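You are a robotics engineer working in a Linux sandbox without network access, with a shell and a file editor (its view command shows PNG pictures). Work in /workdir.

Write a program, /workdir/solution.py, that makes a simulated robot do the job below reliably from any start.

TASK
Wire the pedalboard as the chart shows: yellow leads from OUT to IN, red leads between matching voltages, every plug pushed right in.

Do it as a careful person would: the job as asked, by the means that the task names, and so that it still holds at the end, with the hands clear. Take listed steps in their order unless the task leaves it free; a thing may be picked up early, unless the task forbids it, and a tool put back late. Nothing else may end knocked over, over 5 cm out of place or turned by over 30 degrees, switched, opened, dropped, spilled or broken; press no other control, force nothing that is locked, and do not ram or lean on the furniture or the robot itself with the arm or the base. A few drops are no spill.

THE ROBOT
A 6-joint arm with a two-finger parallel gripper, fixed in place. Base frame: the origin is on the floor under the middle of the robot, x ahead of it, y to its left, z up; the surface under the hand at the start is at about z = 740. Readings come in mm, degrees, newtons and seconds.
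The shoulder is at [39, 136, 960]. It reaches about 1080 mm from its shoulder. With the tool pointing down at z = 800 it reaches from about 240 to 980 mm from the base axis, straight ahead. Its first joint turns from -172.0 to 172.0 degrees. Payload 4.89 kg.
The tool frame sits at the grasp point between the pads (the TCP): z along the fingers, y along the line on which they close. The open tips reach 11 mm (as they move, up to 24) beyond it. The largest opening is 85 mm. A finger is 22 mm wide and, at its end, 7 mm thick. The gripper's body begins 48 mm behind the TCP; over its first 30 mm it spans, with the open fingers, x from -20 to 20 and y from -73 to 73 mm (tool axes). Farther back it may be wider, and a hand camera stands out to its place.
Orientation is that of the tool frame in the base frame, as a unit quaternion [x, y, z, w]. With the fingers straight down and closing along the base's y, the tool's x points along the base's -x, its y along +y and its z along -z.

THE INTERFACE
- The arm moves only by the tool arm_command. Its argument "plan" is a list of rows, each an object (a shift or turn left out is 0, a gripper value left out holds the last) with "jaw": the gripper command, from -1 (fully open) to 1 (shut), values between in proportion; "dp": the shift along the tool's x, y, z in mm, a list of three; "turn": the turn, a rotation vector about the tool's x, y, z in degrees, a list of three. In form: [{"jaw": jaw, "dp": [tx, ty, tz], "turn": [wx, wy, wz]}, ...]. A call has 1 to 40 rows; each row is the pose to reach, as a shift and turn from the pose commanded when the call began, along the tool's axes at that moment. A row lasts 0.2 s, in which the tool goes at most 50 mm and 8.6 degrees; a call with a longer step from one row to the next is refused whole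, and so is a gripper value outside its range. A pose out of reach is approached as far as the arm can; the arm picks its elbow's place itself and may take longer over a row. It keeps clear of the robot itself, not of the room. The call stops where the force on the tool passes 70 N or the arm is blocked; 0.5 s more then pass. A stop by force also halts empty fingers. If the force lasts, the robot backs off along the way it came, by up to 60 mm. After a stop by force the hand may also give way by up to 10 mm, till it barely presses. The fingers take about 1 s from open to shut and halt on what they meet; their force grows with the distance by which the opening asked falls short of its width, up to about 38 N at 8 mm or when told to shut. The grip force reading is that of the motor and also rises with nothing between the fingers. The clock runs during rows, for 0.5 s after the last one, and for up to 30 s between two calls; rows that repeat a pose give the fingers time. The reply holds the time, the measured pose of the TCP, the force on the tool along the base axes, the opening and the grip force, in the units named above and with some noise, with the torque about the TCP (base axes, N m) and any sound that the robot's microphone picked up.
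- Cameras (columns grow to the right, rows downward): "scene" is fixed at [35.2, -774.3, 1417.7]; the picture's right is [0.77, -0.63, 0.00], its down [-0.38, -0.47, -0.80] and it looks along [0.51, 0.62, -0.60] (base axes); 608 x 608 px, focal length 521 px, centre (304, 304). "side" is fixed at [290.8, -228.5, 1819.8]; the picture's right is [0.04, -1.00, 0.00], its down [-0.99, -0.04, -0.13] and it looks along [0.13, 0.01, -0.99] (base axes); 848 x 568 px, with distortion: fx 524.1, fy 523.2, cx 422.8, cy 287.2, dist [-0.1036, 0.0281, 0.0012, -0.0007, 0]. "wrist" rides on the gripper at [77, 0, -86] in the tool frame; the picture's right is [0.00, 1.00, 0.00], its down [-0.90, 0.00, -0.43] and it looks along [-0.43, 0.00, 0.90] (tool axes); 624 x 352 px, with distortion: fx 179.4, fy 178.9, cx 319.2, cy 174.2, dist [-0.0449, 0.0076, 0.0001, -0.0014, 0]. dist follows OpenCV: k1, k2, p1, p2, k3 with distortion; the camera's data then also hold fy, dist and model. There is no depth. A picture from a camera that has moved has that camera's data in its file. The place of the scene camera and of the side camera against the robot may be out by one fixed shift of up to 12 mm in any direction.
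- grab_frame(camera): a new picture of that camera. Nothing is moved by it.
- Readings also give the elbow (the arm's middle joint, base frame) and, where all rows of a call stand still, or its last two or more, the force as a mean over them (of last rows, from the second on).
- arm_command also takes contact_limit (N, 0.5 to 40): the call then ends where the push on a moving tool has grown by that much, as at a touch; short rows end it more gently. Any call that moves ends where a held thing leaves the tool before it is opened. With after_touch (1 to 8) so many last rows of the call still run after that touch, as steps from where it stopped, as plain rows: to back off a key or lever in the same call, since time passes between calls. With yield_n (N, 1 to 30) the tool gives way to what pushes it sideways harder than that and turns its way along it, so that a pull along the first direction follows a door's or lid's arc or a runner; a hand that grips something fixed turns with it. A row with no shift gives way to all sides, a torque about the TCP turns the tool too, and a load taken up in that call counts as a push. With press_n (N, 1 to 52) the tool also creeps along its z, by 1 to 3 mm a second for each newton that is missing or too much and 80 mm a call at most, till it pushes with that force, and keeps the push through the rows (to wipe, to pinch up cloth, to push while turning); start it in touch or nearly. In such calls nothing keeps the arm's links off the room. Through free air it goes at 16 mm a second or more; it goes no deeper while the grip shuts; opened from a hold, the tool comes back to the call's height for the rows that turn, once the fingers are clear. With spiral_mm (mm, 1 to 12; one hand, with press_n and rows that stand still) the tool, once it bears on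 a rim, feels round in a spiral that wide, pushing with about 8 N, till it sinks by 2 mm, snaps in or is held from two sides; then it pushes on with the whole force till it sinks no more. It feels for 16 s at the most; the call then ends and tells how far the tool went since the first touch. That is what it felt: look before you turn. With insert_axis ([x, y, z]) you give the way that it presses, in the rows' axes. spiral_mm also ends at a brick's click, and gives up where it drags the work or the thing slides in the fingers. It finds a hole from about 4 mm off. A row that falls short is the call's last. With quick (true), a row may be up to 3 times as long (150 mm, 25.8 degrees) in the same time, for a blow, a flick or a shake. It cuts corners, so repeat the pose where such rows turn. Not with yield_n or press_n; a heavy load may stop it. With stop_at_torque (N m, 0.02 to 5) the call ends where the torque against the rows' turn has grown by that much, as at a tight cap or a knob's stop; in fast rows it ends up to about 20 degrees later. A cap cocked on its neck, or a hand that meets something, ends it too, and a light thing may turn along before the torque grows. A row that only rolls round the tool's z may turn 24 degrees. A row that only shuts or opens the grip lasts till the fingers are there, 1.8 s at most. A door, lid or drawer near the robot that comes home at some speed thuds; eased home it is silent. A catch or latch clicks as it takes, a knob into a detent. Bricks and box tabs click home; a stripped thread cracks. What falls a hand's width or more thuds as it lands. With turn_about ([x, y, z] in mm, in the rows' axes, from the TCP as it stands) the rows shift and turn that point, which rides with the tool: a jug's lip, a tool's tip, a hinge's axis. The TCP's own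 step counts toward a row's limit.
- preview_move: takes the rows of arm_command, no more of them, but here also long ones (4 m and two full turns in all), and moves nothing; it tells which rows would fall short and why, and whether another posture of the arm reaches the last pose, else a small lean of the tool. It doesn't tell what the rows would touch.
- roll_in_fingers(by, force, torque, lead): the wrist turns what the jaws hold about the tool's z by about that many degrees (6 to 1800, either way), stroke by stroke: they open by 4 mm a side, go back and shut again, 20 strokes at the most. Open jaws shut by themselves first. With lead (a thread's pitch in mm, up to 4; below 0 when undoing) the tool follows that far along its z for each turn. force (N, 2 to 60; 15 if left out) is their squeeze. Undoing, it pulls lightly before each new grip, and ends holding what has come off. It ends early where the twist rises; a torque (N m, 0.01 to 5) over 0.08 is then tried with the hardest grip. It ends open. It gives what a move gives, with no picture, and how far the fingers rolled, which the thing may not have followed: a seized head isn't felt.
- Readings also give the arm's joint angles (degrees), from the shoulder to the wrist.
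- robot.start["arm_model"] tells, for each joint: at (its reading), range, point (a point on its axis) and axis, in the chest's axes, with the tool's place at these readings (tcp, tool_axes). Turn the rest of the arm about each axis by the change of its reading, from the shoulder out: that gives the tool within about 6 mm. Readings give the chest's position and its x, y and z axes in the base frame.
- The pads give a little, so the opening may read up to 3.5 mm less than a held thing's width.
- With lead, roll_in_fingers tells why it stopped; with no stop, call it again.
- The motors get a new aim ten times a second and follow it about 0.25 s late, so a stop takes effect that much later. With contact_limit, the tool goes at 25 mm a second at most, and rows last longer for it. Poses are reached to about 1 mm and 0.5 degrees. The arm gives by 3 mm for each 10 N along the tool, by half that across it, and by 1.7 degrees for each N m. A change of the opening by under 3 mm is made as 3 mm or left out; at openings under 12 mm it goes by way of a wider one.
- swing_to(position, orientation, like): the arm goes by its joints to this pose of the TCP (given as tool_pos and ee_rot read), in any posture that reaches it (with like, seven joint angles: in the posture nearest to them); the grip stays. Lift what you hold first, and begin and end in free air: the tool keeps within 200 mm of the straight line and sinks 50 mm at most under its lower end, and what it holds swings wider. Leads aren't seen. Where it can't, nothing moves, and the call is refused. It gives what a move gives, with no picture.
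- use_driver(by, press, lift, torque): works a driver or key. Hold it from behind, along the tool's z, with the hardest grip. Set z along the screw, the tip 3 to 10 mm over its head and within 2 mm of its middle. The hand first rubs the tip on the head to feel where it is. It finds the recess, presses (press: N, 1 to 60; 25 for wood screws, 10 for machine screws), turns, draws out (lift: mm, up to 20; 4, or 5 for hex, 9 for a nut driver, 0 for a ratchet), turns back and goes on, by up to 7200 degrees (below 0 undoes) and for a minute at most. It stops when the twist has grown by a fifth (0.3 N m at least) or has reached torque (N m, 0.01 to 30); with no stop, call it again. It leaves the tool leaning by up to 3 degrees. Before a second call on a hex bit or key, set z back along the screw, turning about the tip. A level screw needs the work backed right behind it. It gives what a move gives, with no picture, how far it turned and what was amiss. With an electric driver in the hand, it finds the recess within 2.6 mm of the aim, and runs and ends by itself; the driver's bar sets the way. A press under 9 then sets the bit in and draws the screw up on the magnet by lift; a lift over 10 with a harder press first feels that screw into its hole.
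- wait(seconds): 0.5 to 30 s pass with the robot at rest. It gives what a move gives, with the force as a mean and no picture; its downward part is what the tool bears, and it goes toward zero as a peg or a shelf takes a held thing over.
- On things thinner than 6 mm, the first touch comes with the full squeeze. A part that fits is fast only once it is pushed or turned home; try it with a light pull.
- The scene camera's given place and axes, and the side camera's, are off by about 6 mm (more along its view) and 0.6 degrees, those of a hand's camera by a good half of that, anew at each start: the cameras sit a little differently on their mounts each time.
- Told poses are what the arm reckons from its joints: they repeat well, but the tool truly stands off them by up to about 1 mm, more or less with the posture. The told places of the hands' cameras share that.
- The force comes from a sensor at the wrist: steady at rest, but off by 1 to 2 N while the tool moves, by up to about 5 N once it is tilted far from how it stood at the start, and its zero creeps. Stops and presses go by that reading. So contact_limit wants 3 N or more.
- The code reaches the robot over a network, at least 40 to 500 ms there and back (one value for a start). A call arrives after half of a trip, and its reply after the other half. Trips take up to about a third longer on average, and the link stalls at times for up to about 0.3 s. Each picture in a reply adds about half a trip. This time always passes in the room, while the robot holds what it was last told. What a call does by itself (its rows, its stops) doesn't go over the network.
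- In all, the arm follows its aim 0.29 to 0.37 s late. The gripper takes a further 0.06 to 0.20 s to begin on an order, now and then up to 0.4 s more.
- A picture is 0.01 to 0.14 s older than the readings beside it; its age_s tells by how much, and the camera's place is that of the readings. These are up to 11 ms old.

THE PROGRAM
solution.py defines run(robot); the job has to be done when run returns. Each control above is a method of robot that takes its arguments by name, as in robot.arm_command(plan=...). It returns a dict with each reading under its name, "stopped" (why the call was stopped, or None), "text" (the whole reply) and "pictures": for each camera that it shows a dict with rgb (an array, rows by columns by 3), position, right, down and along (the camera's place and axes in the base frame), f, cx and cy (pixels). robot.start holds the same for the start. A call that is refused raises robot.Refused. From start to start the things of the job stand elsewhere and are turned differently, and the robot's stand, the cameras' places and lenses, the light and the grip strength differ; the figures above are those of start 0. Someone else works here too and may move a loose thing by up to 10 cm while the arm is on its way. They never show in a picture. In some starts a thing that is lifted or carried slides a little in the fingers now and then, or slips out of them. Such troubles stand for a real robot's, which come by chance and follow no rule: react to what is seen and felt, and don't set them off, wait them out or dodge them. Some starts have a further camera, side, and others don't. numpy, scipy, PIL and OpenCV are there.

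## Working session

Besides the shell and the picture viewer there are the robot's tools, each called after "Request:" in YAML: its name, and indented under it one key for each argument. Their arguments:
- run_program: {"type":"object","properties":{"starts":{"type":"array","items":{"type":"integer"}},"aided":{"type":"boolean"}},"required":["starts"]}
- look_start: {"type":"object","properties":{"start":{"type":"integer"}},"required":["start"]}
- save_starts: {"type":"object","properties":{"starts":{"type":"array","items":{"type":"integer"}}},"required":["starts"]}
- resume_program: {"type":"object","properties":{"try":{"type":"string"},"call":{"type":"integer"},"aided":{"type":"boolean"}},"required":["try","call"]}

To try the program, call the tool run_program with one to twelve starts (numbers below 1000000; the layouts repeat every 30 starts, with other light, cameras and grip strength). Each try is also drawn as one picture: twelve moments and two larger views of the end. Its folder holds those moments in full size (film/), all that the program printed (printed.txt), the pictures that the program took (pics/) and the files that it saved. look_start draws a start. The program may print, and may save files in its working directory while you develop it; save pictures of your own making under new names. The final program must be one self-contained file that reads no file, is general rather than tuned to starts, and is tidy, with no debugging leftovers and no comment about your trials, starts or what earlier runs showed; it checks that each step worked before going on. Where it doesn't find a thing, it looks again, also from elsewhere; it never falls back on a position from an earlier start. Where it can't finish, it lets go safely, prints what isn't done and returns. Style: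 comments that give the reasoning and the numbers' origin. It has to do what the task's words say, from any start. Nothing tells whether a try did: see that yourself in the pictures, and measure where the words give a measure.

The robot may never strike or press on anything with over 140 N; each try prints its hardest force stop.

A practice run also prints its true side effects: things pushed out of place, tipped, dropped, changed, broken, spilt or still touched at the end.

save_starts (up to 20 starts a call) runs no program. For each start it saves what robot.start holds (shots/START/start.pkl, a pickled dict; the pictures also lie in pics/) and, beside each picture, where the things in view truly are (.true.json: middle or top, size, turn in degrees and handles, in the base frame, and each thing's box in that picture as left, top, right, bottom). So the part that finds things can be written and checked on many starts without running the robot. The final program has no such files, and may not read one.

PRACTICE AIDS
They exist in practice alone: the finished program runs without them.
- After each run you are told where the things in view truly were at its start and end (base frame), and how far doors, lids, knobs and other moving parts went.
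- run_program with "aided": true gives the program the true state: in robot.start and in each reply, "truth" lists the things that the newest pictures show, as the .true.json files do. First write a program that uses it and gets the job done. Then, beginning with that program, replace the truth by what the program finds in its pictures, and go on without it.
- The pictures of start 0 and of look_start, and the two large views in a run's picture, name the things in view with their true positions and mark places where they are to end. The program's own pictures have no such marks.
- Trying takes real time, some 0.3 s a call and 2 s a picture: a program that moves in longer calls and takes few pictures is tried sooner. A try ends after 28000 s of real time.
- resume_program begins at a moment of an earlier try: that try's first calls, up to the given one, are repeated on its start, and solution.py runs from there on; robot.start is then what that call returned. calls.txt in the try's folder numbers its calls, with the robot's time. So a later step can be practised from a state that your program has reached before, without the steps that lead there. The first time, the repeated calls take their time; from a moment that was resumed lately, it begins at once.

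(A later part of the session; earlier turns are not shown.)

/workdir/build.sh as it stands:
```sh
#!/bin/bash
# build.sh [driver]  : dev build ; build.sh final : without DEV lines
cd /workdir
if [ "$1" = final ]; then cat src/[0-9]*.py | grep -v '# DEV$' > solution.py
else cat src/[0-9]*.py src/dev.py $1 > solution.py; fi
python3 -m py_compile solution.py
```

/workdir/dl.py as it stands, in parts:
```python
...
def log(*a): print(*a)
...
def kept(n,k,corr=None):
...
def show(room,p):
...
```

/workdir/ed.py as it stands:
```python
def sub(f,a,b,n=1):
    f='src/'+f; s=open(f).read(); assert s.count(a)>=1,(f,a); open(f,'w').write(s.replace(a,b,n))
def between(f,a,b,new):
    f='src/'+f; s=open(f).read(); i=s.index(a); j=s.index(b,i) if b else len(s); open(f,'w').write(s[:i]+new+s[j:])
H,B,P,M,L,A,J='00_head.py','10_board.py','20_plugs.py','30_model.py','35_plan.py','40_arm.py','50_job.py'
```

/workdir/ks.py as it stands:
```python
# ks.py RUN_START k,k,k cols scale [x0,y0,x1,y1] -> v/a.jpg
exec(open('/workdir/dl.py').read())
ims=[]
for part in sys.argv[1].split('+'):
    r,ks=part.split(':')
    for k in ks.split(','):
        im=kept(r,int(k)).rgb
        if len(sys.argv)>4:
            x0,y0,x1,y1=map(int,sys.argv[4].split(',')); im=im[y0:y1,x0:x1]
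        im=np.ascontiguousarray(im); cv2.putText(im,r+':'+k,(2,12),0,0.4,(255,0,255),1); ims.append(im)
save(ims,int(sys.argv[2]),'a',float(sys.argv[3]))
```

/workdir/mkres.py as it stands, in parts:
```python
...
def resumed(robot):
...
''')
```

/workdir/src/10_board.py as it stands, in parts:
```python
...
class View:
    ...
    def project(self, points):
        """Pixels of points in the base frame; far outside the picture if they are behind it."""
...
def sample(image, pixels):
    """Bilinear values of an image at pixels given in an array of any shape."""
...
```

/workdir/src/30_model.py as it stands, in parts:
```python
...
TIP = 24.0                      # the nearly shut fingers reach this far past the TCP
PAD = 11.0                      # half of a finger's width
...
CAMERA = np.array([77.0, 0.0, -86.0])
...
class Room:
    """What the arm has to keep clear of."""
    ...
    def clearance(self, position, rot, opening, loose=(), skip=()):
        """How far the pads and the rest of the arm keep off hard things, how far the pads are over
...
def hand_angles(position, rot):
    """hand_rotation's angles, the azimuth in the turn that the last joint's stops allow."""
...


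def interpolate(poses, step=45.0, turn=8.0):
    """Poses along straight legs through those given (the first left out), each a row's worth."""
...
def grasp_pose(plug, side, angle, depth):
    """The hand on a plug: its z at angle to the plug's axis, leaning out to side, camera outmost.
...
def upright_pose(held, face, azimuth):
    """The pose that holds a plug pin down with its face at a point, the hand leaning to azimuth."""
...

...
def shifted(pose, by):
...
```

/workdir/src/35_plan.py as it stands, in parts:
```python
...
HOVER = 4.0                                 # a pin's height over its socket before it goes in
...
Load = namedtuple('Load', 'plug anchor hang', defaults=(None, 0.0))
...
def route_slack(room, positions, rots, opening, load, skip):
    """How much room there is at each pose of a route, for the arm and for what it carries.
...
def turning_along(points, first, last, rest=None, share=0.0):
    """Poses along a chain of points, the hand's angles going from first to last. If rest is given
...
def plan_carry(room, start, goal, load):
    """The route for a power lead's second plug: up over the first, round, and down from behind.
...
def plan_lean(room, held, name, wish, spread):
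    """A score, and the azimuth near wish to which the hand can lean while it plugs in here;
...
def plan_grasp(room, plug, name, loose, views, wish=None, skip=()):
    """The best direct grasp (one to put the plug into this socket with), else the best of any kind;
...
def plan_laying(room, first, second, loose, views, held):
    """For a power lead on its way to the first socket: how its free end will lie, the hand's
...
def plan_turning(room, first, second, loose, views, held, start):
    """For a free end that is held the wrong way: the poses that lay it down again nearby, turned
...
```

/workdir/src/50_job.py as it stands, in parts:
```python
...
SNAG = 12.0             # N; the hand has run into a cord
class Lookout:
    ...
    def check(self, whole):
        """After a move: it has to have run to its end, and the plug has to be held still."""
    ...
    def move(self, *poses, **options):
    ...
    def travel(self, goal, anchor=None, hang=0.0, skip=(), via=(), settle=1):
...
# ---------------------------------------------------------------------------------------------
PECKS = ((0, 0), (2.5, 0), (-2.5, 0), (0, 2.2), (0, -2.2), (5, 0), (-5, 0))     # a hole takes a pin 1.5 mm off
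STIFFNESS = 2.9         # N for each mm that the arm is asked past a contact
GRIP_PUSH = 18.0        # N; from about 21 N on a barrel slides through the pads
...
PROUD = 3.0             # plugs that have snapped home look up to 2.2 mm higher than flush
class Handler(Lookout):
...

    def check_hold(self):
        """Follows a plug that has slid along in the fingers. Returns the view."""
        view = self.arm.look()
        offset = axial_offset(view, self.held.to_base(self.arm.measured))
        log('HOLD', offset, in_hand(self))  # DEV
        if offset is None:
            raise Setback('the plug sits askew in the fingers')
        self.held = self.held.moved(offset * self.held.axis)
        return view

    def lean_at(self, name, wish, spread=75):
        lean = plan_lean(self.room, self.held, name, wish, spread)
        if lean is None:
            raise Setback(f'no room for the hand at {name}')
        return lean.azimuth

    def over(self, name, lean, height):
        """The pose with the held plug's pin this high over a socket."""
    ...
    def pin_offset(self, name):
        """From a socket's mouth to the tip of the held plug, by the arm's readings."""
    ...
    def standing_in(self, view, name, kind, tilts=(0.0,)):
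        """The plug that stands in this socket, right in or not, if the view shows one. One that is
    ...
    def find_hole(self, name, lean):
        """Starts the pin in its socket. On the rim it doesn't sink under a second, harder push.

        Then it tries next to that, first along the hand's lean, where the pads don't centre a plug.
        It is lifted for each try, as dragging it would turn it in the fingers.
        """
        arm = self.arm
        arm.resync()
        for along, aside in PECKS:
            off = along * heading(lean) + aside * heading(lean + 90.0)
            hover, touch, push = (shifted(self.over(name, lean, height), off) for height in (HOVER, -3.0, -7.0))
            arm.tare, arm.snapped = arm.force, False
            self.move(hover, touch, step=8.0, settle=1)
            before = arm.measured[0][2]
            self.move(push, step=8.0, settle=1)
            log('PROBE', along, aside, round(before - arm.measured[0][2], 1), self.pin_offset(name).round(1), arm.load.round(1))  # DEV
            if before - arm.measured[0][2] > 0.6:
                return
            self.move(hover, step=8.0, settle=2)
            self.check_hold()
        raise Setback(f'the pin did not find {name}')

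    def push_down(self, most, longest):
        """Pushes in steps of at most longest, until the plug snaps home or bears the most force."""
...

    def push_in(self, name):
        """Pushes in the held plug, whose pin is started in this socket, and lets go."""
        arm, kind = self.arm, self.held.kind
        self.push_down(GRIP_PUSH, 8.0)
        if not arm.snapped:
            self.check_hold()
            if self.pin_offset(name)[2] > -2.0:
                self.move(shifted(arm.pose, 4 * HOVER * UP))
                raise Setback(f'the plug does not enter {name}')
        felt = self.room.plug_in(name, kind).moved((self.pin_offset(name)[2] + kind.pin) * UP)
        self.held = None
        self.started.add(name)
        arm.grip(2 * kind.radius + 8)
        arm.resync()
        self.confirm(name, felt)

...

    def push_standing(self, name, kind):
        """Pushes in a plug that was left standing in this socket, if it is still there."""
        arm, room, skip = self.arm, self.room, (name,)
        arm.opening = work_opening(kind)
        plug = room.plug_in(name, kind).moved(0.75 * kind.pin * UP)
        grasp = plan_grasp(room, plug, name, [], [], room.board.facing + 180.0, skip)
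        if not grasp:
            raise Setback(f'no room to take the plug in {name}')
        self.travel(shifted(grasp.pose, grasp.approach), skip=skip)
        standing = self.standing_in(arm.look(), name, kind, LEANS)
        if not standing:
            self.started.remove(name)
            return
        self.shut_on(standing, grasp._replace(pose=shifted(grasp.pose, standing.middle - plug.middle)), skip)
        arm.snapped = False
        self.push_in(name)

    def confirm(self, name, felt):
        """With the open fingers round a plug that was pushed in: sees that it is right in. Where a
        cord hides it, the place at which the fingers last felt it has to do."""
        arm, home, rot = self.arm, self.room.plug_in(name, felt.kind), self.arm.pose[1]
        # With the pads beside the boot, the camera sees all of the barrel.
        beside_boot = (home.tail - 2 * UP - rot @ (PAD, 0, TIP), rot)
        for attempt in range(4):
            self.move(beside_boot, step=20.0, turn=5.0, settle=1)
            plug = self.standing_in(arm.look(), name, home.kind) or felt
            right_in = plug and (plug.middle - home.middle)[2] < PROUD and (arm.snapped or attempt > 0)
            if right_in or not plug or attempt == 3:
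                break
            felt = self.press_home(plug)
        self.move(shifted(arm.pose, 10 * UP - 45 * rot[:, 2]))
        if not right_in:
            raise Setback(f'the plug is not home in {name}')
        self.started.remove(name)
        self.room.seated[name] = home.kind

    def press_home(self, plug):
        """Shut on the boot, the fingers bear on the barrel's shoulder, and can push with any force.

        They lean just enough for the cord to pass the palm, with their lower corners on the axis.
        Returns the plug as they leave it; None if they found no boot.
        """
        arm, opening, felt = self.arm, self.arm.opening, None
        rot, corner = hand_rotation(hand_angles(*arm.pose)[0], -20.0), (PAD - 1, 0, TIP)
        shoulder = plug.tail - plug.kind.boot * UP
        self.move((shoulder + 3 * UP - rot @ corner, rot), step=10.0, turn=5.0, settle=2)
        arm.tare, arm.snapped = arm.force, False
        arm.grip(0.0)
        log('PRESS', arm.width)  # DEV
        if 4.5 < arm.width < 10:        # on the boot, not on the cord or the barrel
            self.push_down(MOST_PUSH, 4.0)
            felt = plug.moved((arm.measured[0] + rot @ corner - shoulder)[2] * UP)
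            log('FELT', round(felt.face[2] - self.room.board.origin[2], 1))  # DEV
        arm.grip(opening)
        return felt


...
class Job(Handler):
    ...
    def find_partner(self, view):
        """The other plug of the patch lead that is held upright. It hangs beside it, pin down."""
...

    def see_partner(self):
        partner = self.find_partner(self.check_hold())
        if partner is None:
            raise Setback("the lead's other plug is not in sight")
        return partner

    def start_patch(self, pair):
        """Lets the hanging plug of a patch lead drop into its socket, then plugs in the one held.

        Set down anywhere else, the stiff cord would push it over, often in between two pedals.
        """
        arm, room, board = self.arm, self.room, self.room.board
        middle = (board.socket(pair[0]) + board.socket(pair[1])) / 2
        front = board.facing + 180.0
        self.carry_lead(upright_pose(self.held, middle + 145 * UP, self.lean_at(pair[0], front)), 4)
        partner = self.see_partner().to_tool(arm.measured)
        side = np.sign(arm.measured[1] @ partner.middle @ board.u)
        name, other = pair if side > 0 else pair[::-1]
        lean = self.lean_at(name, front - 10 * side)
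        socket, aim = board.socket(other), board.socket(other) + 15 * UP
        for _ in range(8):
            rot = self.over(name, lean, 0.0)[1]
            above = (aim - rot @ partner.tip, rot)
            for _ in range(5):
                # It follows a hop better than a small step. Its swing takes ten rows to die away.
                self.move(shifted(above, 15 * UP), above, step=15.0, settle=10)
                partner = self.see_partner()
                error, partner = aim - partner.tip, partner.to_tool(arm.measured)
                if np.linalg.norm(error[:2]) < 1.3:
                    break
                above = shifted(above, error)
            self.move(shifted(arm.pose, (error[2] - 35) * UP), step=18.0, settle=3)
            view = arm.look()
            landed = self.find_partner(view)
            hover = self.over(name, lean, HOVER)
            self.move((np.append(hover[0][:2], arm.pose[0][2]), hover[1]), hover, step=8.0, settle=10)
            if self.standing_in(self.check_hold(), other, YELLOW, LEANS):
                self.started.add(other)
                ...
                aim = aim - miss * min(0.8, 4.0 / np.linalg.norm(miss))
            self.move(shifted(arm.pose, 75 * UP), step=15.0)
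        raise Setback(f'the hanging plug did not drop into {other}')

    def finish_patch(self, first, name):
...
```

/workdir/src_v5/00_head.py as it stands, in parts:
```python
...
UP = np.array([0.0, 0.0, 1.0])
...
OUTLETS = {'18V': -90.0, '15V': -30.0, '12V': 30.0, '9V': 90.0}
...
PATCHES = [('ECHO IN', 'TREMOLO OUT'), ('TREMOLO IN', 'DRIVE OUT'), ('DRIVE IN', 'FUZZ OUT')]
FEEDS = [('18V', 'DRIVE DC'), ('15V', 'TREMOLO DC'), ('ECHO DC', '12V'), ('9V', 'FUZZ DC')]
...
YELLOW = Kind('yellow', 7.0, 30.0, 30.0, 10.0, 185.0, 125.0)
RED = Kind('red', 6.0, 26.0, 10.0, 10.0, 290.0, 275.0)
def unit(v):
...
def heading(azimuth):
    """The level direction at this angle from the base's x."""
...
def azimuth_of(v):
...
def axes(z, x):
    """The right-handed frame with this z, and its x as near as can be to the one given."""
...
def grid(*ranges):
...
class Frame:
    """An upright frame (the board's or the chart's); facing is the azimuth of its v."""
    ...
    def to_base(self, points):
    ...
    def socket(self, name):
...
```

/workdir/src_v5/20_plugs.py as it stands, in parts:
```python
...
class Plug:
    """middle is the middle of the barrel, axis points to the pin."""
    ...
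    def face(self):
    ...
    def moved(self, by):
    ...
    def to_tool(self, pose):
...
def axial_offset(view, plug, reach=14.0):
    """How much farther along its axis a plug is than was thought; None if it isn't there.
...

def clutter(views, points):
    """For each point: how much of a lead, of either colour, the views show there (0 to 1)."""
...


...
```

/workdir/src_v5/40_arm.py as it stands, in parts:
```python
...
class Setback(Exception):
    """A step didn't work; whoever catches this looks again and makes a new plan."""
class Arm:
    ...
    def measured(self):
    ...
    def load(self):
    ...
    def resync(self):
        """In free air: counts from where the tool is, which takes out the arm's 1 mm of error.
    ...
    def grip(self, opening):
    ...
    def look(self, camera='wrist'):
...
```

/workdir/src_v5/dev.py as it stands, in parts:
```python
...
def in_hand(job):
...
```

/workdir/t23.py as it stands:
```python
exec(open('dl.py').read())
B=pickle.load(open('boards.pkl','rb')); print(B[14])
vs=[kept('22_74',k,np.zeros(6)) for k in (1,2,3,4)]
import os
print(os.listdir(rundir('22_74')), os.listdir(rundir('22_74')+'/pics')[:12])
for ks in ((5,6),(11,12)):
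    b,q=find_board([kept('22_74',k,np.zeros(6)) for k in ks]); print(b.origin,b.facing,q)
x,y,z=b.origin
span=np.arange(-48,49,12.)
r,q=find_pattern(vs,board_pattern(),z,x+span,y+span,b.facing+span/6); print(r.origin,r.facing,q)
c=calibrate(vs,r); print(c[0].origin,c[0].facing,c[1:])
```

```bash
cd /workdir && cat > e5.py <<'EOF'
from ed import *
sub(P,'''def clutter(views, points):''','''def tip_shift(view, plug):
    """How far a patch plug's tip is nearer the camera than was thought, by where its pin seems to end.

    The pin is a mirror, so it is told only by being unlike the strips on its two sides.
    """
    frame = axes(plug.axis, view.position - plug.tip)
    across, offsets = np.array([-5.5, -2, -1, 0, 1, 2, 5.5]), np.arange(-16, 14.1, 0.25)
    strips = sample(view.rgb, view.project(plug.tip + grid((0,), across, offsets).reshape(7, -1, 3) @ frame.T))
    behind = strips[0] + (across[1:-1, None, None] + 5.5) / 11 * (strips[-1] - strips[0])
    unlike = np.linalg.norm(strips[1:-1] - behind, axis=-1).mean(0)
    end = max(range(20, len(offsets) - 16), key=lambda i: unlike[i - 20:i].mean() - unlike[i:i + 16].mean())
    out, _, along = (view.position - plug.tip) @ frame
    return offsets[end] * out / -along - 3.2        # 3.2: the pin's radius


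def clutter(views, points):''')
sub(J,'''PECKS = ((0, 0), (2.5, 0), (-2.5, 0), (0, 2.2), (0, -2.2), (5, 0), (-5, 0))''','''PECKS = ((0, 0), (-2.5, 0), (2.5, 0), (-5, 0), (0, 2.2), (0, -2.2), (5, 0))''')
sub(J,'''(HOVER, -3.0, -7.0))''','''(HOVER, -2.5, -6.0))''')
sub(J,'''            if before - arm.measured[0][2] > 0.6:
                return
''','''            # What it has just sunk and how deep it is add up to 1 mm at most on the rim, to 4 in a hole.
            if before - arm.measured[0][2] - self.pin_offset(name)[2] > 2.3:
                return
''')
between(J,'    def check_hold(self):','    def lean_at(','''    def check_hold(self):
        """Follows a plug that has slid along in the fingers, unless a cord hides it. Returns the view."""
        view, plug = self.arm.look(), self.held.to_base(self.arm.measured)
        offset = axial_offset(view, plug)
        log('HOLD', offset, in_hand(self))  # DEV
        if offset is not None:
            self.held = self.held.moved(offset * self.held.axis)
        else:
            frame = axes(plug.axis, view.position - plug.tail)
            boot = plug.tail + grid((0.65 * plug.kind.radius,), (-1.2, 0, 1.2), range(2, 8)) @ frame.T
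            if clutter([view], boot).max() < 0.5:
                raise Setback('the plug sits askew in the fingers')
        return view

''')
between(J,'    def push_in(self, name):','    def push_standing(','''    def push_in(self, name, tries=2):
        """Pushes in the held plug, whose pin is started in this socket, and lets go."""
        arm, kind = self.arm, self.held.kind
        self.push_down(GRIP_PUSH, 8.0)
        if not arm.snapped:
            self.check_hold()
            if self.pin_offset(name)[2] > -2.0:
                self.move(shifted(arm.pose, 4 * HOVER * UP))
                raise Setback(f'the plug does not enter {name}')
        felt = self.room.plug_in(name, kind).moved((self.pin_offset(name)[2] + kind.pin) * UP)
        held, self.held = self.held, None
        self.started.add(name)
        arm.grip(2 * kind.radius + 8)
        arm.resync()
        rot = arm.pose[1]
        right_in, plug = self.confirm(name, felt)
        if plug and not right_in and tries > 1:
            self.move((plug.middle - rot @ held.middle, rot), step=10.0, turn=5.0, settle=2)
            self.start_anew(name, held)
            self.push_in(name, tries - 1)
            return
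        self.move(shifted(arm.pose, 10 * UP - 45 * rot[:, 2]))
        if not right_in:
            raise Setback(f'the plug is not home in {name}')
        self.started.remove(name)
        self.room.seated[name] = kind

    def start_anew(self, name, held):
        """A plug that stays proud under the hardest push may have a cord under it. So it is drawn
        out, high enough for a cord to spring back, and comes in low from the side, sweeping it away."""
        arm, lean = self.arm, hand_angles(*self.arm.pose)[0]
        arm.grip(0.0)
        if not arm.shift(90 * UP, step=15.0, contact_limit=GRIP_PUSH):
            raise Setback(f'the plug is stuck in {name}')
        self.held = held
        self.check(True)
        self.started.remove(name)
        arm.resync()
        self.check_hold()
        aside = (25 if name in OUTLETS else -25) * self.room.board.v
        low = self.over(name, lean, HOVER / 2)
        for pose in (shifted(arm.pose, aside), shifted(low, aside), low):
            self.move(pose, step=15.0, contact_limit=SNAG)
        self.find_hole(name, lean)

    def plug_in(self, name, lean):
        """From over a socket: puts the held plug right in and lets go."""
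        self.find_hole(name, lean)
        self.push_in(name)

''')
between(J,'    def confirm(self, name, felt):','    def press_home(','''    def confirm(self, name, felt):
        """With the open fingers round a plug that was pushed in: presses it until it is seen to be
        right in. Where a cord hides it, the place at which the fingers last felt it has to do.

        Returns whether it is right in, and the plug as it stands, if that is known.
        """
        arm, home, rot = self.arm, self.room.plug_in(name, felt.kind), self.arm.pose[1]
        # With the pads beside the boot, the camera sees all of the barrel.
        beside_boot = (home.tail - 2 * UP - rot @ (PAD, 0, TIP), rot)
        for attempt in range(4):
            self.move(beside_boot, step=20.0, turn=5.0, settle=1)
            plug = self.standing_in(arm.look(), name, home.kind) or felt
            right_in = plug and (plug.middle - home.middle)[2] < PROUD and (arm.snapped or attempt > 0)
            if right_in or not plug or attempt == 3:
                return right_in, plug
            felt = self.press_home(plug)

''')
between(J,'    def see_partner(self):','    def start_patch(','''    def see_partner(self, shifts):
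        """The hanging plug. The same view shows the tip of the held one, whose shift is noted."""
        view = self.check_hold()
        shifts.append(tip_shift(view, self.held.to_base(self.arm.measured)))
        partner = self.find_partner(view)
        if partner is None:
            raise Setback("the lead's other plug is not in sight")
        return partner

    def follow_tip(self, shifts):
        """The stiff cord can turn the held plug between the pads, which are 20 mm behind its face.
        One sighting in seven is false, so it takes several to count."""
        held, shift = self.held, np.median(shifts)
        log('TIP', np.round(shifts, 1))  # DEV
        if shift > 1.3:
            pivot = held.face - 20 * held.axis
            axis = unit(held.tip + min(shift, 7.0) * axes(held.axis, CAMERA - held.tip)[:, 0] - pivot)
            self.held = Plug(YELLOW, pivot + (20 - YELLOW.barrel / 2) * axis, axis)

''')
sub(J,'''        partner = self.see_partner().to_tool(arm.measured)
''','''        shifts = [0.0]
        partner = self.see_partner(shifts).to_tool(arm.measured)
''')
sub(J,'''                partner = self.see_partner()
''','''                partner = self.see_partner(shifts)
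''')
sub(J,'''            landed = self.find_partner(view)
''','''            landed, held = self.find_partner(view), self.held
            self.follow_tip(shifts)
''')
sub(J,'''            self.move(shifted(arm.pose, 75 * UP), step=15.0)
''','''            self.move(shifted(arm.pose, 75 * UP), step=15.0)
            self.held = held
''')
EOF
python3 e5.py && ./build.sh d_none.py && cat > t28.py <<'EOF'
exec(open('dl.py').read())
data=pickle.load(open('holds.pkl','rb'))
from collections import defaultdict
G=defaultdict(list)
for run,k,g,ang,score,tilt,nxt in data:
    if not nxt.startswith('PARTNER'): continue
    v=kept(run,k); p0=Plug(YELLOW,np.zeros(3),np.array([1.,0,0])); held=p0.to_tool(grasp_pose(p0,UP,ang,5.6))
    p=held.to_base(v.d['tool']); o=axial_offset(v,p)
    if o is None: continue
    G[run,g,ang].append((tilt,tip_shift(v,p.moved(o*p.axis))))
R=[]
for key,r in G.items():
    r=np.array(r); R.append((r[0,0],np.median([0,*r[:,1]]),key))
R.sort(key=lambda x:-x[0])
print([(int(a),round(float(b),1)) for a,b,_ in R])
EOF
python3 t28.py; python3 t23.py | tail -4
```

```text
[(7, 6.7), (7, 6.0), (6, 4.7), (5, 2.6), (4, 2.7), (3, 0.6), (3, 2.8), (3, -2.8), (2, 0.0), (2, 1.0), (1, -0.7), (1, 0.9), (1, 0.5), (1, 0.3), (1, 0.3), (1, -0.8), (1, 1.5), (1, 0.2), (1, -0.4), (1, -0.4), (1, -0.2), (1, 0.0), (1, -0.4), (1, 0.5), (1, 0.0), (1, -1.0), (1, -0.9), (1, -0.1), (1, 1.8), (1, 0.2), (1, -8.1), (1, -0.2), (1, -0.0), (1, 0.0), (1, 0.3), (1, 0.4), (1, 0.1), (1, 0.0), (1, 0.0), (1, -1.8), (1, 0.5), (1, 0.3), (1, 0.7), (1, 0.6), (1, 0.9), (1, 0.7), (1, 0.8), (1, 4.1), (1, -0.4), (1, -0.0), (1, 0.0), (1, 0.2), (1, 0.2), (1, -0.3), (1, 1.4), (1, 0.1), (1, -0.3), (1, -2.4), (1, -0.2), (1, 0.0), (0, -1.0), (0, 1.0), (0, 0.2), (0, 0.6), (0, 0.2), (0, 0.1), (0, 0.3), (0, -0.2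), (0, 1.1), (0, 1.2)]
[ 750.66666667 -141.33333333  805.5       ] -6.666666666666666 0.9377673268318176
[ 770.66666667 -157.33333333  805.5       ] -7.111111111111111 0.8612385988235474
[ 765.24609707 -151.93036833  805.78551789] -6.939211908614369 (array([ 1.33468222, -1.62465893, -2.96254769,  0.05151437,  0.23555164,
       -0.20945464]), 54, np.float64(0.11629109862200693))
```

```bash
cd /workdir && python3 - <<'EOF'
from ed import *
sub(J,'if shift > 1.3:','if shift > 2.0:')
EOF
cat > t29.py <<'EOF'
# offline: feeds feasibility incl. turning
exec(open('dl.py').read())
import time
B=pickle.load(open('boards.pkl','rb'))
def nominal(kind,angle):
    p=Plug(kind,np.array([600.,0,750]),np.array([1.,0,0])); return p.to_tool(grasp_pose(p,UP,angle,kind.radius-.7))
for s in range(int(sys.argv[1]),30,2):
    o,f,co,cf=B[s]; o=o.copy(); o[2]=805.5; room=Room(Frame(o,f),Frame(co,cf)); b=room.board; out=[]
    for p in PATCHES:
        for n in p: room.seated[n]=YELLOW
    for first,second in FEEDS:
        t=time.time()
        plan=plan_laying(room,first,second,[],[],nominal(RED,42)); room.seated[first]=RED
        if not plan: out.append('NOLAY |'); room.seated[second]=RED; continue
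        laid=plan[0]; txt='L%d'%((azimuth_of(laid.axis)-f)%360); tt=time.time()-t
        anchor=room.plug_in(first,RED).tail
        for it in range(3):
            if it==0: laid=laid.moved(-15*laid.axis)
            g=plan_grasp(room,laid,second,[],[])
            if not g: txt+=' NOGRASP'; break
            held=laid.to_tool(g.pose)
            lean=g.direct and plan_lean(room,held,second,azimuth_of(b.socket(second)-anchor),75)
            r=lean and plan_carry(room,shifted(g.pose,60*UP-15*laid.axis),upright_pose(held,b.socket(second)+14*UP,lean[1]),Load(held,anchor))
            if r:
                txt+=' a%d w%d'%(90-hand_angles(*g.pose)[1]+.5,room.clearance(*g.pose,24.).wrist); break
            way=plan_turning(room,first,second,[],[],held,shifted(g.pose,30*UP))
            if not way: txt+=' NOTURN(%s)'%g.direct; break
            laid=held.to_base(way[-1]); txt+=' T%s%s'%('d' if g.direct else '',show(room,laid)[:-10])
        out.append(txt+' %.0fs|'%tt); room.seated[second]=RED
    print(s,' '.join(out),flush=True)
EOF
(python3 t29.py 0 > o0.txt 2>&1 & python3 t29.py 1 > o1.txt 2>&1; wait); sort -n o0.txt o1.txt
```

```text
0 L91 a55 w21 2s| L76 T(-236 168 -58.0 az111 e a36 w87 1s| L46 a48 w23 1s| L61 T(-107 186 -58.0 az91 e a36 w25 2s|
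1 L87 a55 w14 2s| L72 T(-245 145 -58.0 az117 e a36 w78 1s| L72 a48 w47 2s| L65 T(-114 172 -58.0 az95 e a48 w26 2s|
2 L88 a55 w15 1s| L73 T(-246 139 -58.0 az104 e a36 w23 1s| L66 a48 w41 2s| L66 T(-116 167 -58.0 az96 e a55 w32 2s|
3 L90 a55 w6 1s| L75 T(-247 135 -58.0 az105  a42 w30 1s| L67 a48 w29 2s| L75 T(307 19 -58.0 az225 e a48 w20 2s|
4 L88 a55 w20 1s| L73 T(-246 139 -58.0 az104 e a36 w32 1s| L66 a48 w49 2s| L58 T(-103 193 -58.0 az59 e T(-103 193 -58.0 az59 e T(-103 193 -58.0 az59  1s|
5 L106 a55 w0 2s| L31 a55 w2 1s| L106 a48 w32 2s| L248 a55 w4 2s|
6 L92 a55 w8 2s| L70 T(-241 154 -58.0 az100 e a36 w28 1s| L70 a48 w28 2s| L302 T(310 126 -58.0 az253 e a48 w27 2s|
7 L88 a55 w20 1s| L73 T(-232 176 -58.0 az109 e a36 w68 1s| L66 a48 w49 1s| L58 T(-103 193 -58.0 az89 e a36 w25 2s|
8 L91 a55 w1 2s| L346 NOGRASP 1s| L69 a48 w22 2s| L24 T(-68 238 -58.0 az74 e a36 w15 2s|
9 L90 a55 w17 2s| L75 T(-247 135 -58.0 az120 e a36 w75 1s| L67 a48 w41 2s| L67 T(-100 198 -58.0 az87 e a48 w22 2s|
10 L91 a48 w19 2s| L76 a55 w9 2s| L61 a48 w57 1s| L61 a55 w8 2s|
11 L91 a55 w21 2s| L76 T(-249 128 -58.0 az107 e a36 w36 1s| L69 a48 w45 1s| L69 T(-104 191 -58.0 az89 e a36 w28 2s|
12 L90 a55 w21 1s| L75 T(-247 135 -58.0 az105 e a36 w34 1s| L67 a48 w49 1s| L67 T(298 -9 -58.0 az217 e a55 w15 1s|
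13 L94 a48 w12 1s| L71 T(-244 148 -58.0 az117 e a36 w66 1s| L71 a48 w57 1s| L64 T(-113 175 -58.0 az94 e a48 w27 2s|
14 L96 a55 w8 2s| L104 T(-246 138 -58.0 az104 e a48 w35 1s| L66 a48 w19 2s| L246 a55 w1 2s|
15 L88 a55 w22 2s| L73 T(-246 139 -58.0 az104 e a36 w32 1s| L66 a48 w52 2s| L66 T(-97 202 -58.0 az86 e a48 w21 2s|
16 L100 a55 w10 2s| L70 T(-243 151 -58.0 az116 e a36 w69 1s| L78 a48 w25 2s| L303 T(309 129 -58.0 az238 e a42 w58 2s|
17 L91 a48 w11 2s| L76 T(-249 128 -58.0 az122 e a36 w66 2s| L61 a48 w48 2s| L61 T(-109 183 -58.0 az92 e a36 w26 2s|
18 L87 a55 w8 2s| L72 T(-245 144 -58.0 az103 e a36 w31 1s| L72 a48 w39 2s| L297 T(289 182 -58.0 az358 e a48 w62 2s|
19 L101 a55 w10 2s| L349 T(12 298 -58.0 az289 e a42 w21 2s| L79 a48 w24 2s| L296 T(313 103 -58.0 az232 e a36 w59 3s|
20 L87 a55 w21 1s| L72 T(-245 145 -58.0 az102 e a36 w30 1s| L72 a48 w57 1s| L57 T(-100 198 -58.0 az87 e a55 w30 2s|
21 L106 a55 w6 2s| L31 a55 w0 1s| L106 a48 w39 2s| L308 T(303 150 -58.0 az244 e a36 w48 2s|
22 L95 a55 w14 2s| L72 T(-245 144 -58.0 az118 e a36 w82 1s| L65 a48 w24 2s| L72 T(-110 180 -58.0 az93 e a48 w26 2s|
23 L101 a55 w1 1s| L49 T(-241 156 -58.0 az99 e a36 w32 1s| L101 a48 w36 2s| L71 T(-109 183 -58.0 az92 e a48 w34 1s|
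24 L93 a55 w21 2s| L70 T(-242 152 -58.0 az116 e a42 w80 1s| L70 a48 w44 1s| L63 T(-111 179 -58.0 az63 e T(-111 179 -58.0 az63 e T(-111 179 -58.0 az63 e 2s|
25 L105 a55 w9 2s| L14 a55 w0 1s| L105 a48 w46 2s| L247 a55 w1 2s|
26 L89 a55 w15 2s| L74 T(-247 136 -58.0 az105 e a36 w34 1s| L67 a48 w37 2s| L292 T(310 125 -58.0 az252 e a48 w23 3s|
27 L91 a55 w23 2s| L76 T(-249 128 -58.0 az122 e a36 w87 1s| L69 a48 w49 1s| L61 T(-109 183 -58.0 az92 e a36 w26 2s|
28 L98 a55 w3 2s| L46 T(-236 168 -58.0 az96 e a36 w18 1s| L83 a48 w28 2s| L68 T(-102 194 -58.0 az89 e a36 w36 2s|
29 L106 a55 w10 2s| L31 a55 w0 1s| L106 a48 w47 2s| L248 a55 w1 2s|
```

```bash
cd /workdir && grep -h "leant" runs/022_start*/log.txt | cut -c1-260 | head -8; grep -c "leant" runs/022_start*/log.txt | tr '\n' ' '; echo; for r in 47 48 49 50 51; do grep -A400 "^LAY" runs/022_start$r/log.txt | grep -E "^(LAY|FIT 3)" | awk '/^LAY/{l=$0; n=1; next} n==1{print l, $0; n=0}'; done
```

```text
   t375 (5.1/0.0) 4r {'contact_limit': 8.0} p [823.9, 250.0, 767.3] F [0.3, -0.8, 1.3] w 23.5 e0.8/0.20 ['the forearm leant on something, up to 7 N']
   t377 (6.2/0.0) 2r  p [823.8, 249.9, 766.7] F [0.3, -0.6, 1.6] w 11.5 e0.5/0.20 ['the forearm leant on something, up to 7 N']
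   t380 (11.9/0.0) 4r {'contact_limit': 7.0} p [819.5, 235.9, 826.2] F [0.2, -0.9, 1.1] w 11.5 e0.5/0.20 ['the forearm leant on something, up to 6 N']
   t839 (4.0/0.0) 4r {'contact_limit': 8.0} p [798.5, 282.3, 767.9] F [0.2, -0.9, 0.7] w 24.0 e0.6/0.20 ['the forearm leant on something, up to 5 N']
   t841 (7.8/0.0) 2r  p [798.4, 282.3, 768.0] F [0.2, -0.8, 1.1] w 12.0 e0.5/0.20 ['the forearm leant on something, up to 5 N']
   t844 (10.2/0.0) 4r {'contact_limit': 7.0} p [789.7, 269.1, 827.1] F [-0.1, -1.0, 0.4] w 12.0 e0.9/0.17 ['the forearm leant on something, up to 4 N']
   t636 (4.2/0.0) 4r {'contact_limit': 8.0} p [939.8, 175.3, 767.5] F [-1.4, 2.7, 3.4] w 23.9 e2.3/0.25 ['the forearm leant on something, up to 4 N']
   t903 (3.1/0.0) 11r  p [962.7, 43.8, 821.0] F [1.3, 0.5, -0.6] w 23.6 e1.0/0.19 ['the forearm leant on something, up to 5 N']
runs/022_start46/log.txt:6 runs/022_start47/log.txt:0 runs/022_start48/log.txt:2 runs/022_start49/log.txt:7 runs/022_start50/log.txt:0 runs/022_start51/log.txt:8 runs/022_start52/log.txt:7 runs/022_start53/log.txt:5 runs/022_start54/log.txt:3 runs/022_start65/log.txt:6 runs/022_start67/log.txt:3 runs/022_start74/log.txt:0 
LAY (-322 139 -59.5 az75 el0 q1.00) FIT 3 (-330 156 -61.0 az66 el0 q1.03)
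LAY (-238 197 -59.5 az60 el0 q1.00) FIT 3 (-276 154 -61.1 az72 el-1 q1.03)
LAY (-390 62 -59.5 az75 el0 q1.00) FIT 3 (-393 108 -60.7 az72 el1 q1.03)
LAY (-100 223 -59.5 az53 el0 q1.00) FIT 3 (-138 197 -61.1 az60 el-1 q1.02)
LAY (-210 285 -59.5 az30 el0 q1.00) FIT 3 (-272 -10 -60.5 az258 el1 q1.03)
LAY (-330 77 -59.5 az90 el0 q1.00) FIT 3 (-344 93 -60.7 az92 el-0 q1.03)
LAY (-220 223 -59.5 az53 el0 q1.00) FIT 3 (-262 225 -57.7 az51 el-13 q0.93)
LAY (-380 92 -59.5 az68 el0 q1.00) FIT 3 (-359 125 -60.9 az67 el0 q1.02)
LAY (-100 223 -59.5 az53 el0 q1.00) FIT 3 (-113 241 -60.6 az50 el1 q1.02)
LAY (-312 169 -59.5 az68 el0 q1.00) FIT 3 (-319 177 -61.0 az63 el-1 q1.04)
LAY (-238 197 -59.5 az60 el0 q1.00) FIT 3 (-273 160 -60.8 az69 el-0 q1.04)
LAY (-380 92 -59.5 az68 el0 q1.00) FIT 3 (-359 123 -60.7 az69 el1 q1.03)
LAY (-100 223 -59.5 az53 el0 q1.00) FIT 3 (-141 186 -60.8 az66 el1 q1.04)
LAY (-298 197 -59.5 az60 el0 q1.00) FIT 3 (-321 182 -60.5 az66 el1 q1.03)
LAY (-238 197 -59.5 az60 el0 q1.00) FIT 3 (-269 165 -60.6 az70 el-1 q1.04)
LAY (-366 120 -59.5 az60 el0 q1.00) FIT 3 (-332 159 -60.6 az63 el0 q1.03)
LAY (330 77 -59.5 az270 el0 q1.00) FIT 3 (346 105 -60.4 az282 el-1 q1.03)
LAY (-330 77 -59.5 az90 el0 q1.00) FIT 3 (-340 89 -60.5 az91 el-1 q1.04)
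LAY (-238 197 -59.5 az60 el0 q1.00) FIT 3 (-254 199 -59.8 az59 el1 q1.05)
LAY (-380 92 -59.5 az67 el0 q1.00) FIT 3 (-366 109 -60.2 az73 el-1 q1.04)
LAY (-100 223 -59.5 az52 el0 q1.00) FIT 3 (-129 210 -60.3 az58 el1 q1.04)
```

```bash
cd /workdir && grep -n -A12 "^LAY" runs/022_start47/log.txt | head -24 | cut -c1-170; grep -n "GRASP" runs/022_start47/log.txt; python3 - <<'EOF'
exec(open('dl.py').read())
v=kept('22_47',75)
print([t for t in v.d['truth'] if t['name'].startswith('red')][:3])
EOF
awk '$2>=300 && $2<=360' runs/022_start47/calls.txt | head -5; head -3 runs/022_start47/calls.txt
```

```text
332:LAY (-322 139 -59.5 az75 el0 q1.00)
333-   t355 (13.2/2.4) 23r  p [776.1, 228.0, 1040.9] F [-0.6, 0.9, 0.0] w 12.0 e0.5/0.22 
334-   t361 (9.7/0.0) 24r  p [723.4, -73.4, 848.0] F [-1.3, 0.3, 0.0] w 12.0 e0.2/0.22 
335-   k051 wrist
336-HOLD 0.625 
337-   t362 (3.2/0.0) 3r  p [723.3, -73.4, 843.0] F [-2.0, 1.0, 2.9] w 12.0 e1.2/0.14 
338-   t364 (2.0/0.0) 2r  p [723.2, -73.5, 840.3] F [-1.9, 1.7, 7.4] w 12.0 e2.5/0.19 
339-PROBE 0 0 2.7 [-0.   0.  -4.4] [-0.6  1.4  7.4]
340-   t365 (2.3/0.0) 3r  p [723.3, -73.6, 836.1] F [-2.8, 2.0, 8.4] w 12.0 e3.0/0.19 ['heard: snap']
341-PUSH 4.2 [-1.6  1.7  8.4] True
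342-   t367 (2.5/0.0) 3r  p [723.3, -74.2, 835.0] F [-3.7, 1.7, 14.1] w 12.0 e6.3/0.41 
343-PUSH 5.3 [-2.4  1.4 14.1] True
344-   t368 (2.9/0.0) 3r  p [723.1, -74.6, 834.7] F [-3.7, -0.2, 18.4] w 12.0 e8.4/0.62 
--
421:LAY (-238 197 -59.5 az60 el0 q1.00)
422-   t490 (9.9/1.2) 22r  p [852.6, 146.1, 1041.3] F [-0.8, 0.7, 1.2] w 12.0 e0.4/0.22 
423-   t495 (7.9/0.0) 23r  p [733.2, -132.8, 848.9] F [-1.0, 0.3, 0.3] w 12.0 e0.6/0.22 
424-   k064 wrist
425-HOLD 0.875 true: out -1.1 up -0.1 tilt 1
426-   t497 (3.1/0.0) 3r  p [733.0, -133.7, 843.0] F [-1.7, 1.3, 4.1] w 12.0 e1.0/0.25 
427-   t498 (1.9/0.0) 2r  p [733.2, -133.7, 841.2] F [-2.8, 1.7, 8.3] w 12.0 e3.0/0.39 
428-PROBE 0 0 1.8 [-0.2 -0.4 -3.9] [-1.8  1.4  8. ]
429-   t500 (2.0/0.0) 3r  p [733.1, -134.0, 839.6] F [-3.0, 2.4, 14.0] w 12.0 e5.9/0.57 
430-PUSH 1.6 [-2.1  2.1 13.7] False
19:GRASP 9.9 [94. 42.  0.] 48.0 True err [-0.1  0.6  0.1] at [312. -80. -59.] tilt 90
64:GRASP 21.6 [185. -36.   0.] 36.0 True err [-1.6  1.3 -0.3] at [-127.   -1.   26.] tilt 1
115:GRASP 8.8 [95. 35.  0.] 55.0 True err [ 0.1 -0.3  0.1] at [286.  10. -59.] tilt 90
179:GRASP 21.6 [185. -36.   0.] 36.0 True err [-0.4  0.7 -0.8] at [-22.  -1.  26.] tilt 1
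210:GRASP 8.8 [276.  35.  -0.] 125.0 False err [-0.1  0.5  0.1] at [299. 137. -59.] tilt 90
230:GRASP 11.9 [38. 54.  0.] 36.0 True err [-1.2  0.8  0.1] at [316.   7. -59.] tilt 90
294:GRASP 21.6 [185. -36.   0.] 36.0 True err [ 0.2  1.2 -0.8] at [128.  -1.  26.] tilt 1
328:GRASP 10.1 [262.  54.  -0.] 36.0 True 
361:GRASP 9.2 [71. 48.  0.] 42.0 True 
417:GRASP 10.1 [281.  54.  -0.] 36.0 True err [-0.7  0.2  0.1] at [-318.   26.  -60.] tilt 90
455:GRASP 8.3 [77. 42.  0.] 48.0 True err [-0.1  0.4  0.1] at [-276.  153.  -60.] tilt 90
496:GRASP 7.3 [256.  35.  -0.] 55.0 True 
527:GRASP 10.1 [76. 54.  0.] 36.0 True 
564:GRASP 10.1 [260.  54.  -0.] 36.0 True err [-1.2 -0.3  0.1] at [-313.  -76.  -60.] tilt 90
602:GRASP 8.9 [66. 48.  0.] 42.0 True err [-0.5 -0.3  0.1] at [-137.  196.  -60.] tilt 90
[{'name': 'red power lead', 'centre': [550.0, 250.0, 742.0], 'corners': [[545.0, 312.0, 742.0], [516.0, 181.0, 746.0], [557.0, 174.0, 746.0], [574.0, 309.0, 742.0]], 'top_z': 746.0}, {'name': 'red power plug', 'centre': [512.0, 161.0, 746.0], 'size': [12.0, 12.0, 46.0], 'yaw': 2.0, 'tilt': 90, 'foot_top_z': [740.0, 752.0]}, {'name': 'red power plug', 'centre': [554.0, 153.0, 746.0], 'size': [12.0, 12.0, 46.0], 'yaw': 156.0, 'tilt': 90, 'foot_top_z': [740.0, 752.0]}]
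179 301.1 s arm_command
180 302.9 s arm_command
181 303.1 s grab_frame
182 304.4 s arm_command
183 306.1 s arm_command
1 4.5 s arm_command
2 4.7 s grab_frame
3 7.8 s arm_command
```

```bash
cd /workdir && awk '$2>=352 && $2<=362' runs/022_start47/calls.txt && python3 mkres.py 22_47 > d_lay.py && cat >> d_lay.py <<'EOF'

def drag2(room, held, laid, hover, share, pitch, height):
    touch = laid.tip + 25 * laid.axis
    tipped, end = touch + (RED.hang - 40) * UP - 15 * laid.axis, hover[0] + 12 * UP
    drawn = laid.tail + height * UP - np.sqrt(240.0**2 - height**2) * laid.axis
    last = hand_angles(*hover)
    first = (last[0] + share * (180.0 - last[0]), pitch, 0.0)
    way = [*turning_along([touch + (RED.hang + 20) * UP, tipped, drawn, end], first, last), hover]
    return way, route_slack(room, *interpolate([way[0], *way], 15.0, 4.0), 12.0, Load(held), ()).min()
def truth_near(job, p, r):
    T=[t for t in job.arm.truth or [] if t['name']=='red power plug' and np.linalg.norm(t['centre']-p)<r]
    return min(T,key=lambda t:np.linalg.norm(t['centre']-p)) if T else None
def run(robot):
    job=resumed(robot); arm=job.arm; room=job.room; b=room.board; job.held=nominal(RED,36); arm.astray=True
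    for p in PATCHES:
        for n in p: room.seated[n]=YELLOW
    for first,bearing,turn,share,pitch,height,lean in [('15V',70,40,0,0,190,270),('15V',70,40,.5,0,170,270),('15V',70,40,1,-20,190,270),('15V',70,40,0,-36,190,270),
            ('15V',65,30,1,0,200,270),('9V',60,35,0,0,200,270),('9V',60,35,1,0,200,270),('18V',85,20,.5,0,170,270),('18V',85,20,0,-36,170,270)]:
        away=heading(b.facing+bearing)
        laid=Plug(RED,np.append((b.socket(first)+225*away)[:2],room.table+6),heading(b.facing+bearing+turn))
        hover=job.over(first,b.facing+lean,HOVER+10)
        way,slack=drag2(room,job.held,laid,hover,share,pitch,height)
        log('TRY',first,bearing,turn,share,pitch,height,'slack %.0f'%slack,show(room,laid),hand_angles(*way[0]).round())
        if slack<1: continue
        try:
            job.travel(way[0],hang=RED.hang,settle=4)
            for cam in ('scene','side'):
                try: arm.look(cam)
                except Exception: continue
                t=truth_near(job,arm.pose[0]-250*UP,100)
                if t:
                    d=t['centre']-arm.measured[0]; x=unit(arm.measured[1][:,0]*(1,1,0))
                    log('HANG out %.0f side %.0f down %.0f tilt %d'%(d@x,d@np.cross(UP,x),d[2],t['tilt'])); break
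            job.move(*way[1:],step=20.0,settle=2)
            for cam in ('side','scene'):
                try: arm.look(cam)
                except Exception: continue
                t=truth_near(job,laid.middle,100)
                if t:
                    d=t['centre']-laid.middle
                    log('LIES along %.0f aside %.0f turn %.0f z %.0f dist %.0f'%(d@laid.axis,d@np.cross(UP,laid.axis),(t['yaw']-azimuth_of(laid.axis)+90)%180-90,d[2],np.linalg.norm((t['centre']-b.socket(first))[:2])),t['yaw'],round(azimuth_of(laid.axis))); break
            job.move(*way[-2::-1],step=20.0,settle=2)
        except Setback as e: log('SETBACK',e)
    print('.')
EOF
./build.sh d_lay.py
```

```text
210 355.1 s arm_command
211 360.7 s arm_command
212 360.9 s grab_frame
```

Request:
resume_program:
  try: "022_start47"
  call: 210
  aided: true

```text
start 47: the program ran to its end; ended at 507 s after 60 calls; force stops 0; side effects: wk power lead3 a is still touched; picture: runs/023_start47/film.png
truly, at the start (base frame, mm): yellow patch lead middle [633.0, -549.0, 744.0]; yellow patch plug middle [606.0, -470.0, 747.0], turned 24.0 degrees; yellow patch plug middle [648.0, -467.0, 747.0], turned 167.0 degrees; yellow patch lead middle [720.0, -514.0, 744.0]; yellow patch plug middle [693.0, -436.0, 747.0], turned 25.0 degrees; yellow patch plug middle [735.0, -433.0, 747.0], turned 168.0 degrees; yellow patch lead middle [810.0, -520.0, 744.0]; yellow patch plug middle [780.0, -443.0, 747.0], turned 26.0 degrees; yellow patch plug middle [821.0, -438.0, 747.0], turned 169.0 degrees; red power lead middle [550.0, 250.0, 742.0]; red power plug middle [512.0, 161.0, 746.0], turned 2.0 degrees; red power plug middle [554.0, 153.0, 746.0], turned 156.0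 degrees; red power lead middle [617.0, 256.0, 742.0]; red power plug middle [614.0, 159.0, 746.0], turned 23.0 degrees; red power plug middle [655.0, 167.0, 746.0], turned 177.0 degrees; red power lead middle [846.0, 93.0, 742.0]
truly, at the end (base frame, mm): yellow patch lead middle [652.0, -47.0, 891.0]; yellow patch plug middle [650.0, -70.0, 811.0], turned 15.0 degrees; yellow patch plug middle [646.0, -25.0, 811.0], turned 10.0 degrees; yellow patch lead middle [661.0, -152.0, 891.0]; yellow patch plug middle [659.0, -176.0, 811.0], turned 17.0 degrees; yellow patch plug middle [655.0, -130.0, 811.0], turned 13.0 degrees; yellow patch lead middle [671.0, -258.0, 891.0]; yellow patch plug middle [669.0, -280.0, 811.0], turned -1.0 degrees; yellow patch plug middle [665.0, -235.0, 811.0], turned -3.0 degrees; red power lead middle [550.0, 250.0, 742.0]; red power plug middle [512.0, 161.0, 746.0], turned 2.0 degrees; red power plug middle [554.0, 153.0, 746.0], turned 156.0 degrees; red power lead middle [617.0, 256.0, 742.0]; red power plug middle [614.0, 159.0, 746.0], turned 23.0 degrees; red power plug middle [655.0, 167.0, 746.0], turned 177.0 degrees; red power lead middle [705.0, 247.0, 934.0]
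.
```

```bash
cd /workdir && grep -E "^(TRY|HANG|LIES|SETBACK)|leant|heard" runs/023_start47/log.txt | cut -c1-170
```

```text
TRY 15V 70 40 0 0 190 slack 14 (-241 154 -59.5 az110 el0 q1.00) [275.  -0.   0.]
TRY 15V 70 40 0.5 0 170 slack 14 (-241 154 -59.5 az110 el0 q1.00) [228.  -0.   0.]
TRY 15V 70 40 1 -20 190 slack 14 (-241 154 -59.5 az110 el0 q1.00) [180. -20.   0.]
TRY 15V 70 40 0 -36 190 slack 14 (-241 154 -59.5 az110 el0 q1.00) [275. -36.   0.]
TRY 15V 65 30 1 0 200 slack 14 (-234 172 -59.5 az95 el0 q1.00) [180.  -0.   0.]
TRY 9V 60 35 0 0 200 slack 14 (-105 190 -59.5 az95 el0 q1.00) [275.  -0.   0.]
TRY 9V 60 35 1 0 200 slack 14 (-105 190 -59.5 az95 el0 q1.00) [180.  -0.   0.]
TRY 18V 85 20 0.5 0 170 slack 14 (-314 97 -59.5 az105 el0 q1.00) [228.  -0.   0.]
HANG out 72 side -8 down -295 tilt 90
LIES along 22 aside 67 turn 67 z -0 dist 234 177.0 110
TRY 18V 85 20 0 -36 170 slack 14 (-314 97 -59.5 az105 el0 q1.00) [275. -36.   0.]
HANG out 42 side -58 down -295 tilt 90
LIES along 22 aside 67 turn 67 z -0 dist 234 177.0 110
```

```bash
cd /workdir && ls runs/023_start47 | tr '\n' ' '; python3 - <<'EOF'
exec(open('dl.py').read())
for k in (1,2,3,4):
    v=kept('23_47',k); print(k,v.d['camera'],[(t['name'],t['centre']) for t in v.d['truth'] if t['name'].startswith('red')], len(v.d['truth']))
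EOF
python3 ks.py 23_47:1,2,3,4 2 0.8
```

```text
calls.txt film film.png k001.pkl k002.pkl k003.pkl k004.pkl k005.pkl k006.pkl k007.pkl k008.pkl k009.pkl k010.pkl k011.pkl k012.pkl k013.pkl k014.pkl k015.pkl k016.pkl k017.pkl k018.pkl k019.pkl k020.pkl k021.pkl k022.pkl k023.pkl k024.pkl k025.pkl k026.pkl k027.pkl k028.pkl k029.pkl k030.pkl k031.pkl k032.pkl log.txt pics printed.txt solution.py 1 scene [('red power lead', [550.0, 250.0, 742.0]), ('red power plug', [512.0, 161.0, 746.0]), ('red power plug', [554.0, 153.0, 746.0]), ('red power lead', [617.0, 256.0, 742.0]), ('red power plug', [614.0, 159.0, 746.0]), ('red power plug', [655.0, 167.0, 746.0]), ('red power lead', [762.0, 209.0, 920.0])] 16
2 side [('red power lead', [550.0, 250.0, 742.0]), ('red power plug', [512.0, 161.0, 746.0]), ('red power plug', [554.0, 153.0, 746.0]), ('red power lead', [617.0, 256.0, 742.0]), ('red power plug', [614.0, 159.0, 746.0]), ('red power plug', [655.0, 167.0, 746.0]), ('red power lead', [762.0, 209.0, 920.0])] 16
3 side [('red power lead', [550.0, 250.0, 742.0]), ('red power plug', [512.0, 161.0, 746.0]), ('red power plug', [554.0, 153.0, 746.0]), ('red power lead', [617.0, 256.0, 742.0]), ('red power plug', [614.0, 159.0, 746.0]), ('red power plug', [655.0, 167.0, 746.0]), ('red power lead', [741.0, -10.0, 805.0])] 16
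4 scene [('red power lead', [550.0, 250.0, 742.0]), ('red power plug', [512.0, 161.0, 746.0]), ('red power plug', [554.0, 153.0, 746.0]), ('red power lead', [617.0, 256.0, 742.0]), ('red power plug', [614.0, 159.0, 746.0]), ('red power plug', [655.0, 167.0, 746.0]), ('red power lead', [741.0, -10.0, 805.0])] 16Traceback (most recent call last):
  File "/workdir/ks.py", line 11, in <module>
    save(ims,int(sys.argv[2]),'a',float(sys.argv[3]))
    ~~~~^^^^^^^^^^^^^^^^^^^^^^^^^^^^^^^^^^^^^^^^^^^^^
  File "<string>", line 13, in save
    return _nx.concatenate(arrs, 1, dtype=dtype, casting=casting)
           ~~~~~~~~~~~~~~~^^^^^^^^^^^^^^^^^^^^^^^^^^^^^^^^^^^^^^^
ValueError: all the input array dimensions except for the concatenation axis must match exactly, but along dimension 0, the array at index 0 has size 486 and the array at index 1 has size 454
```

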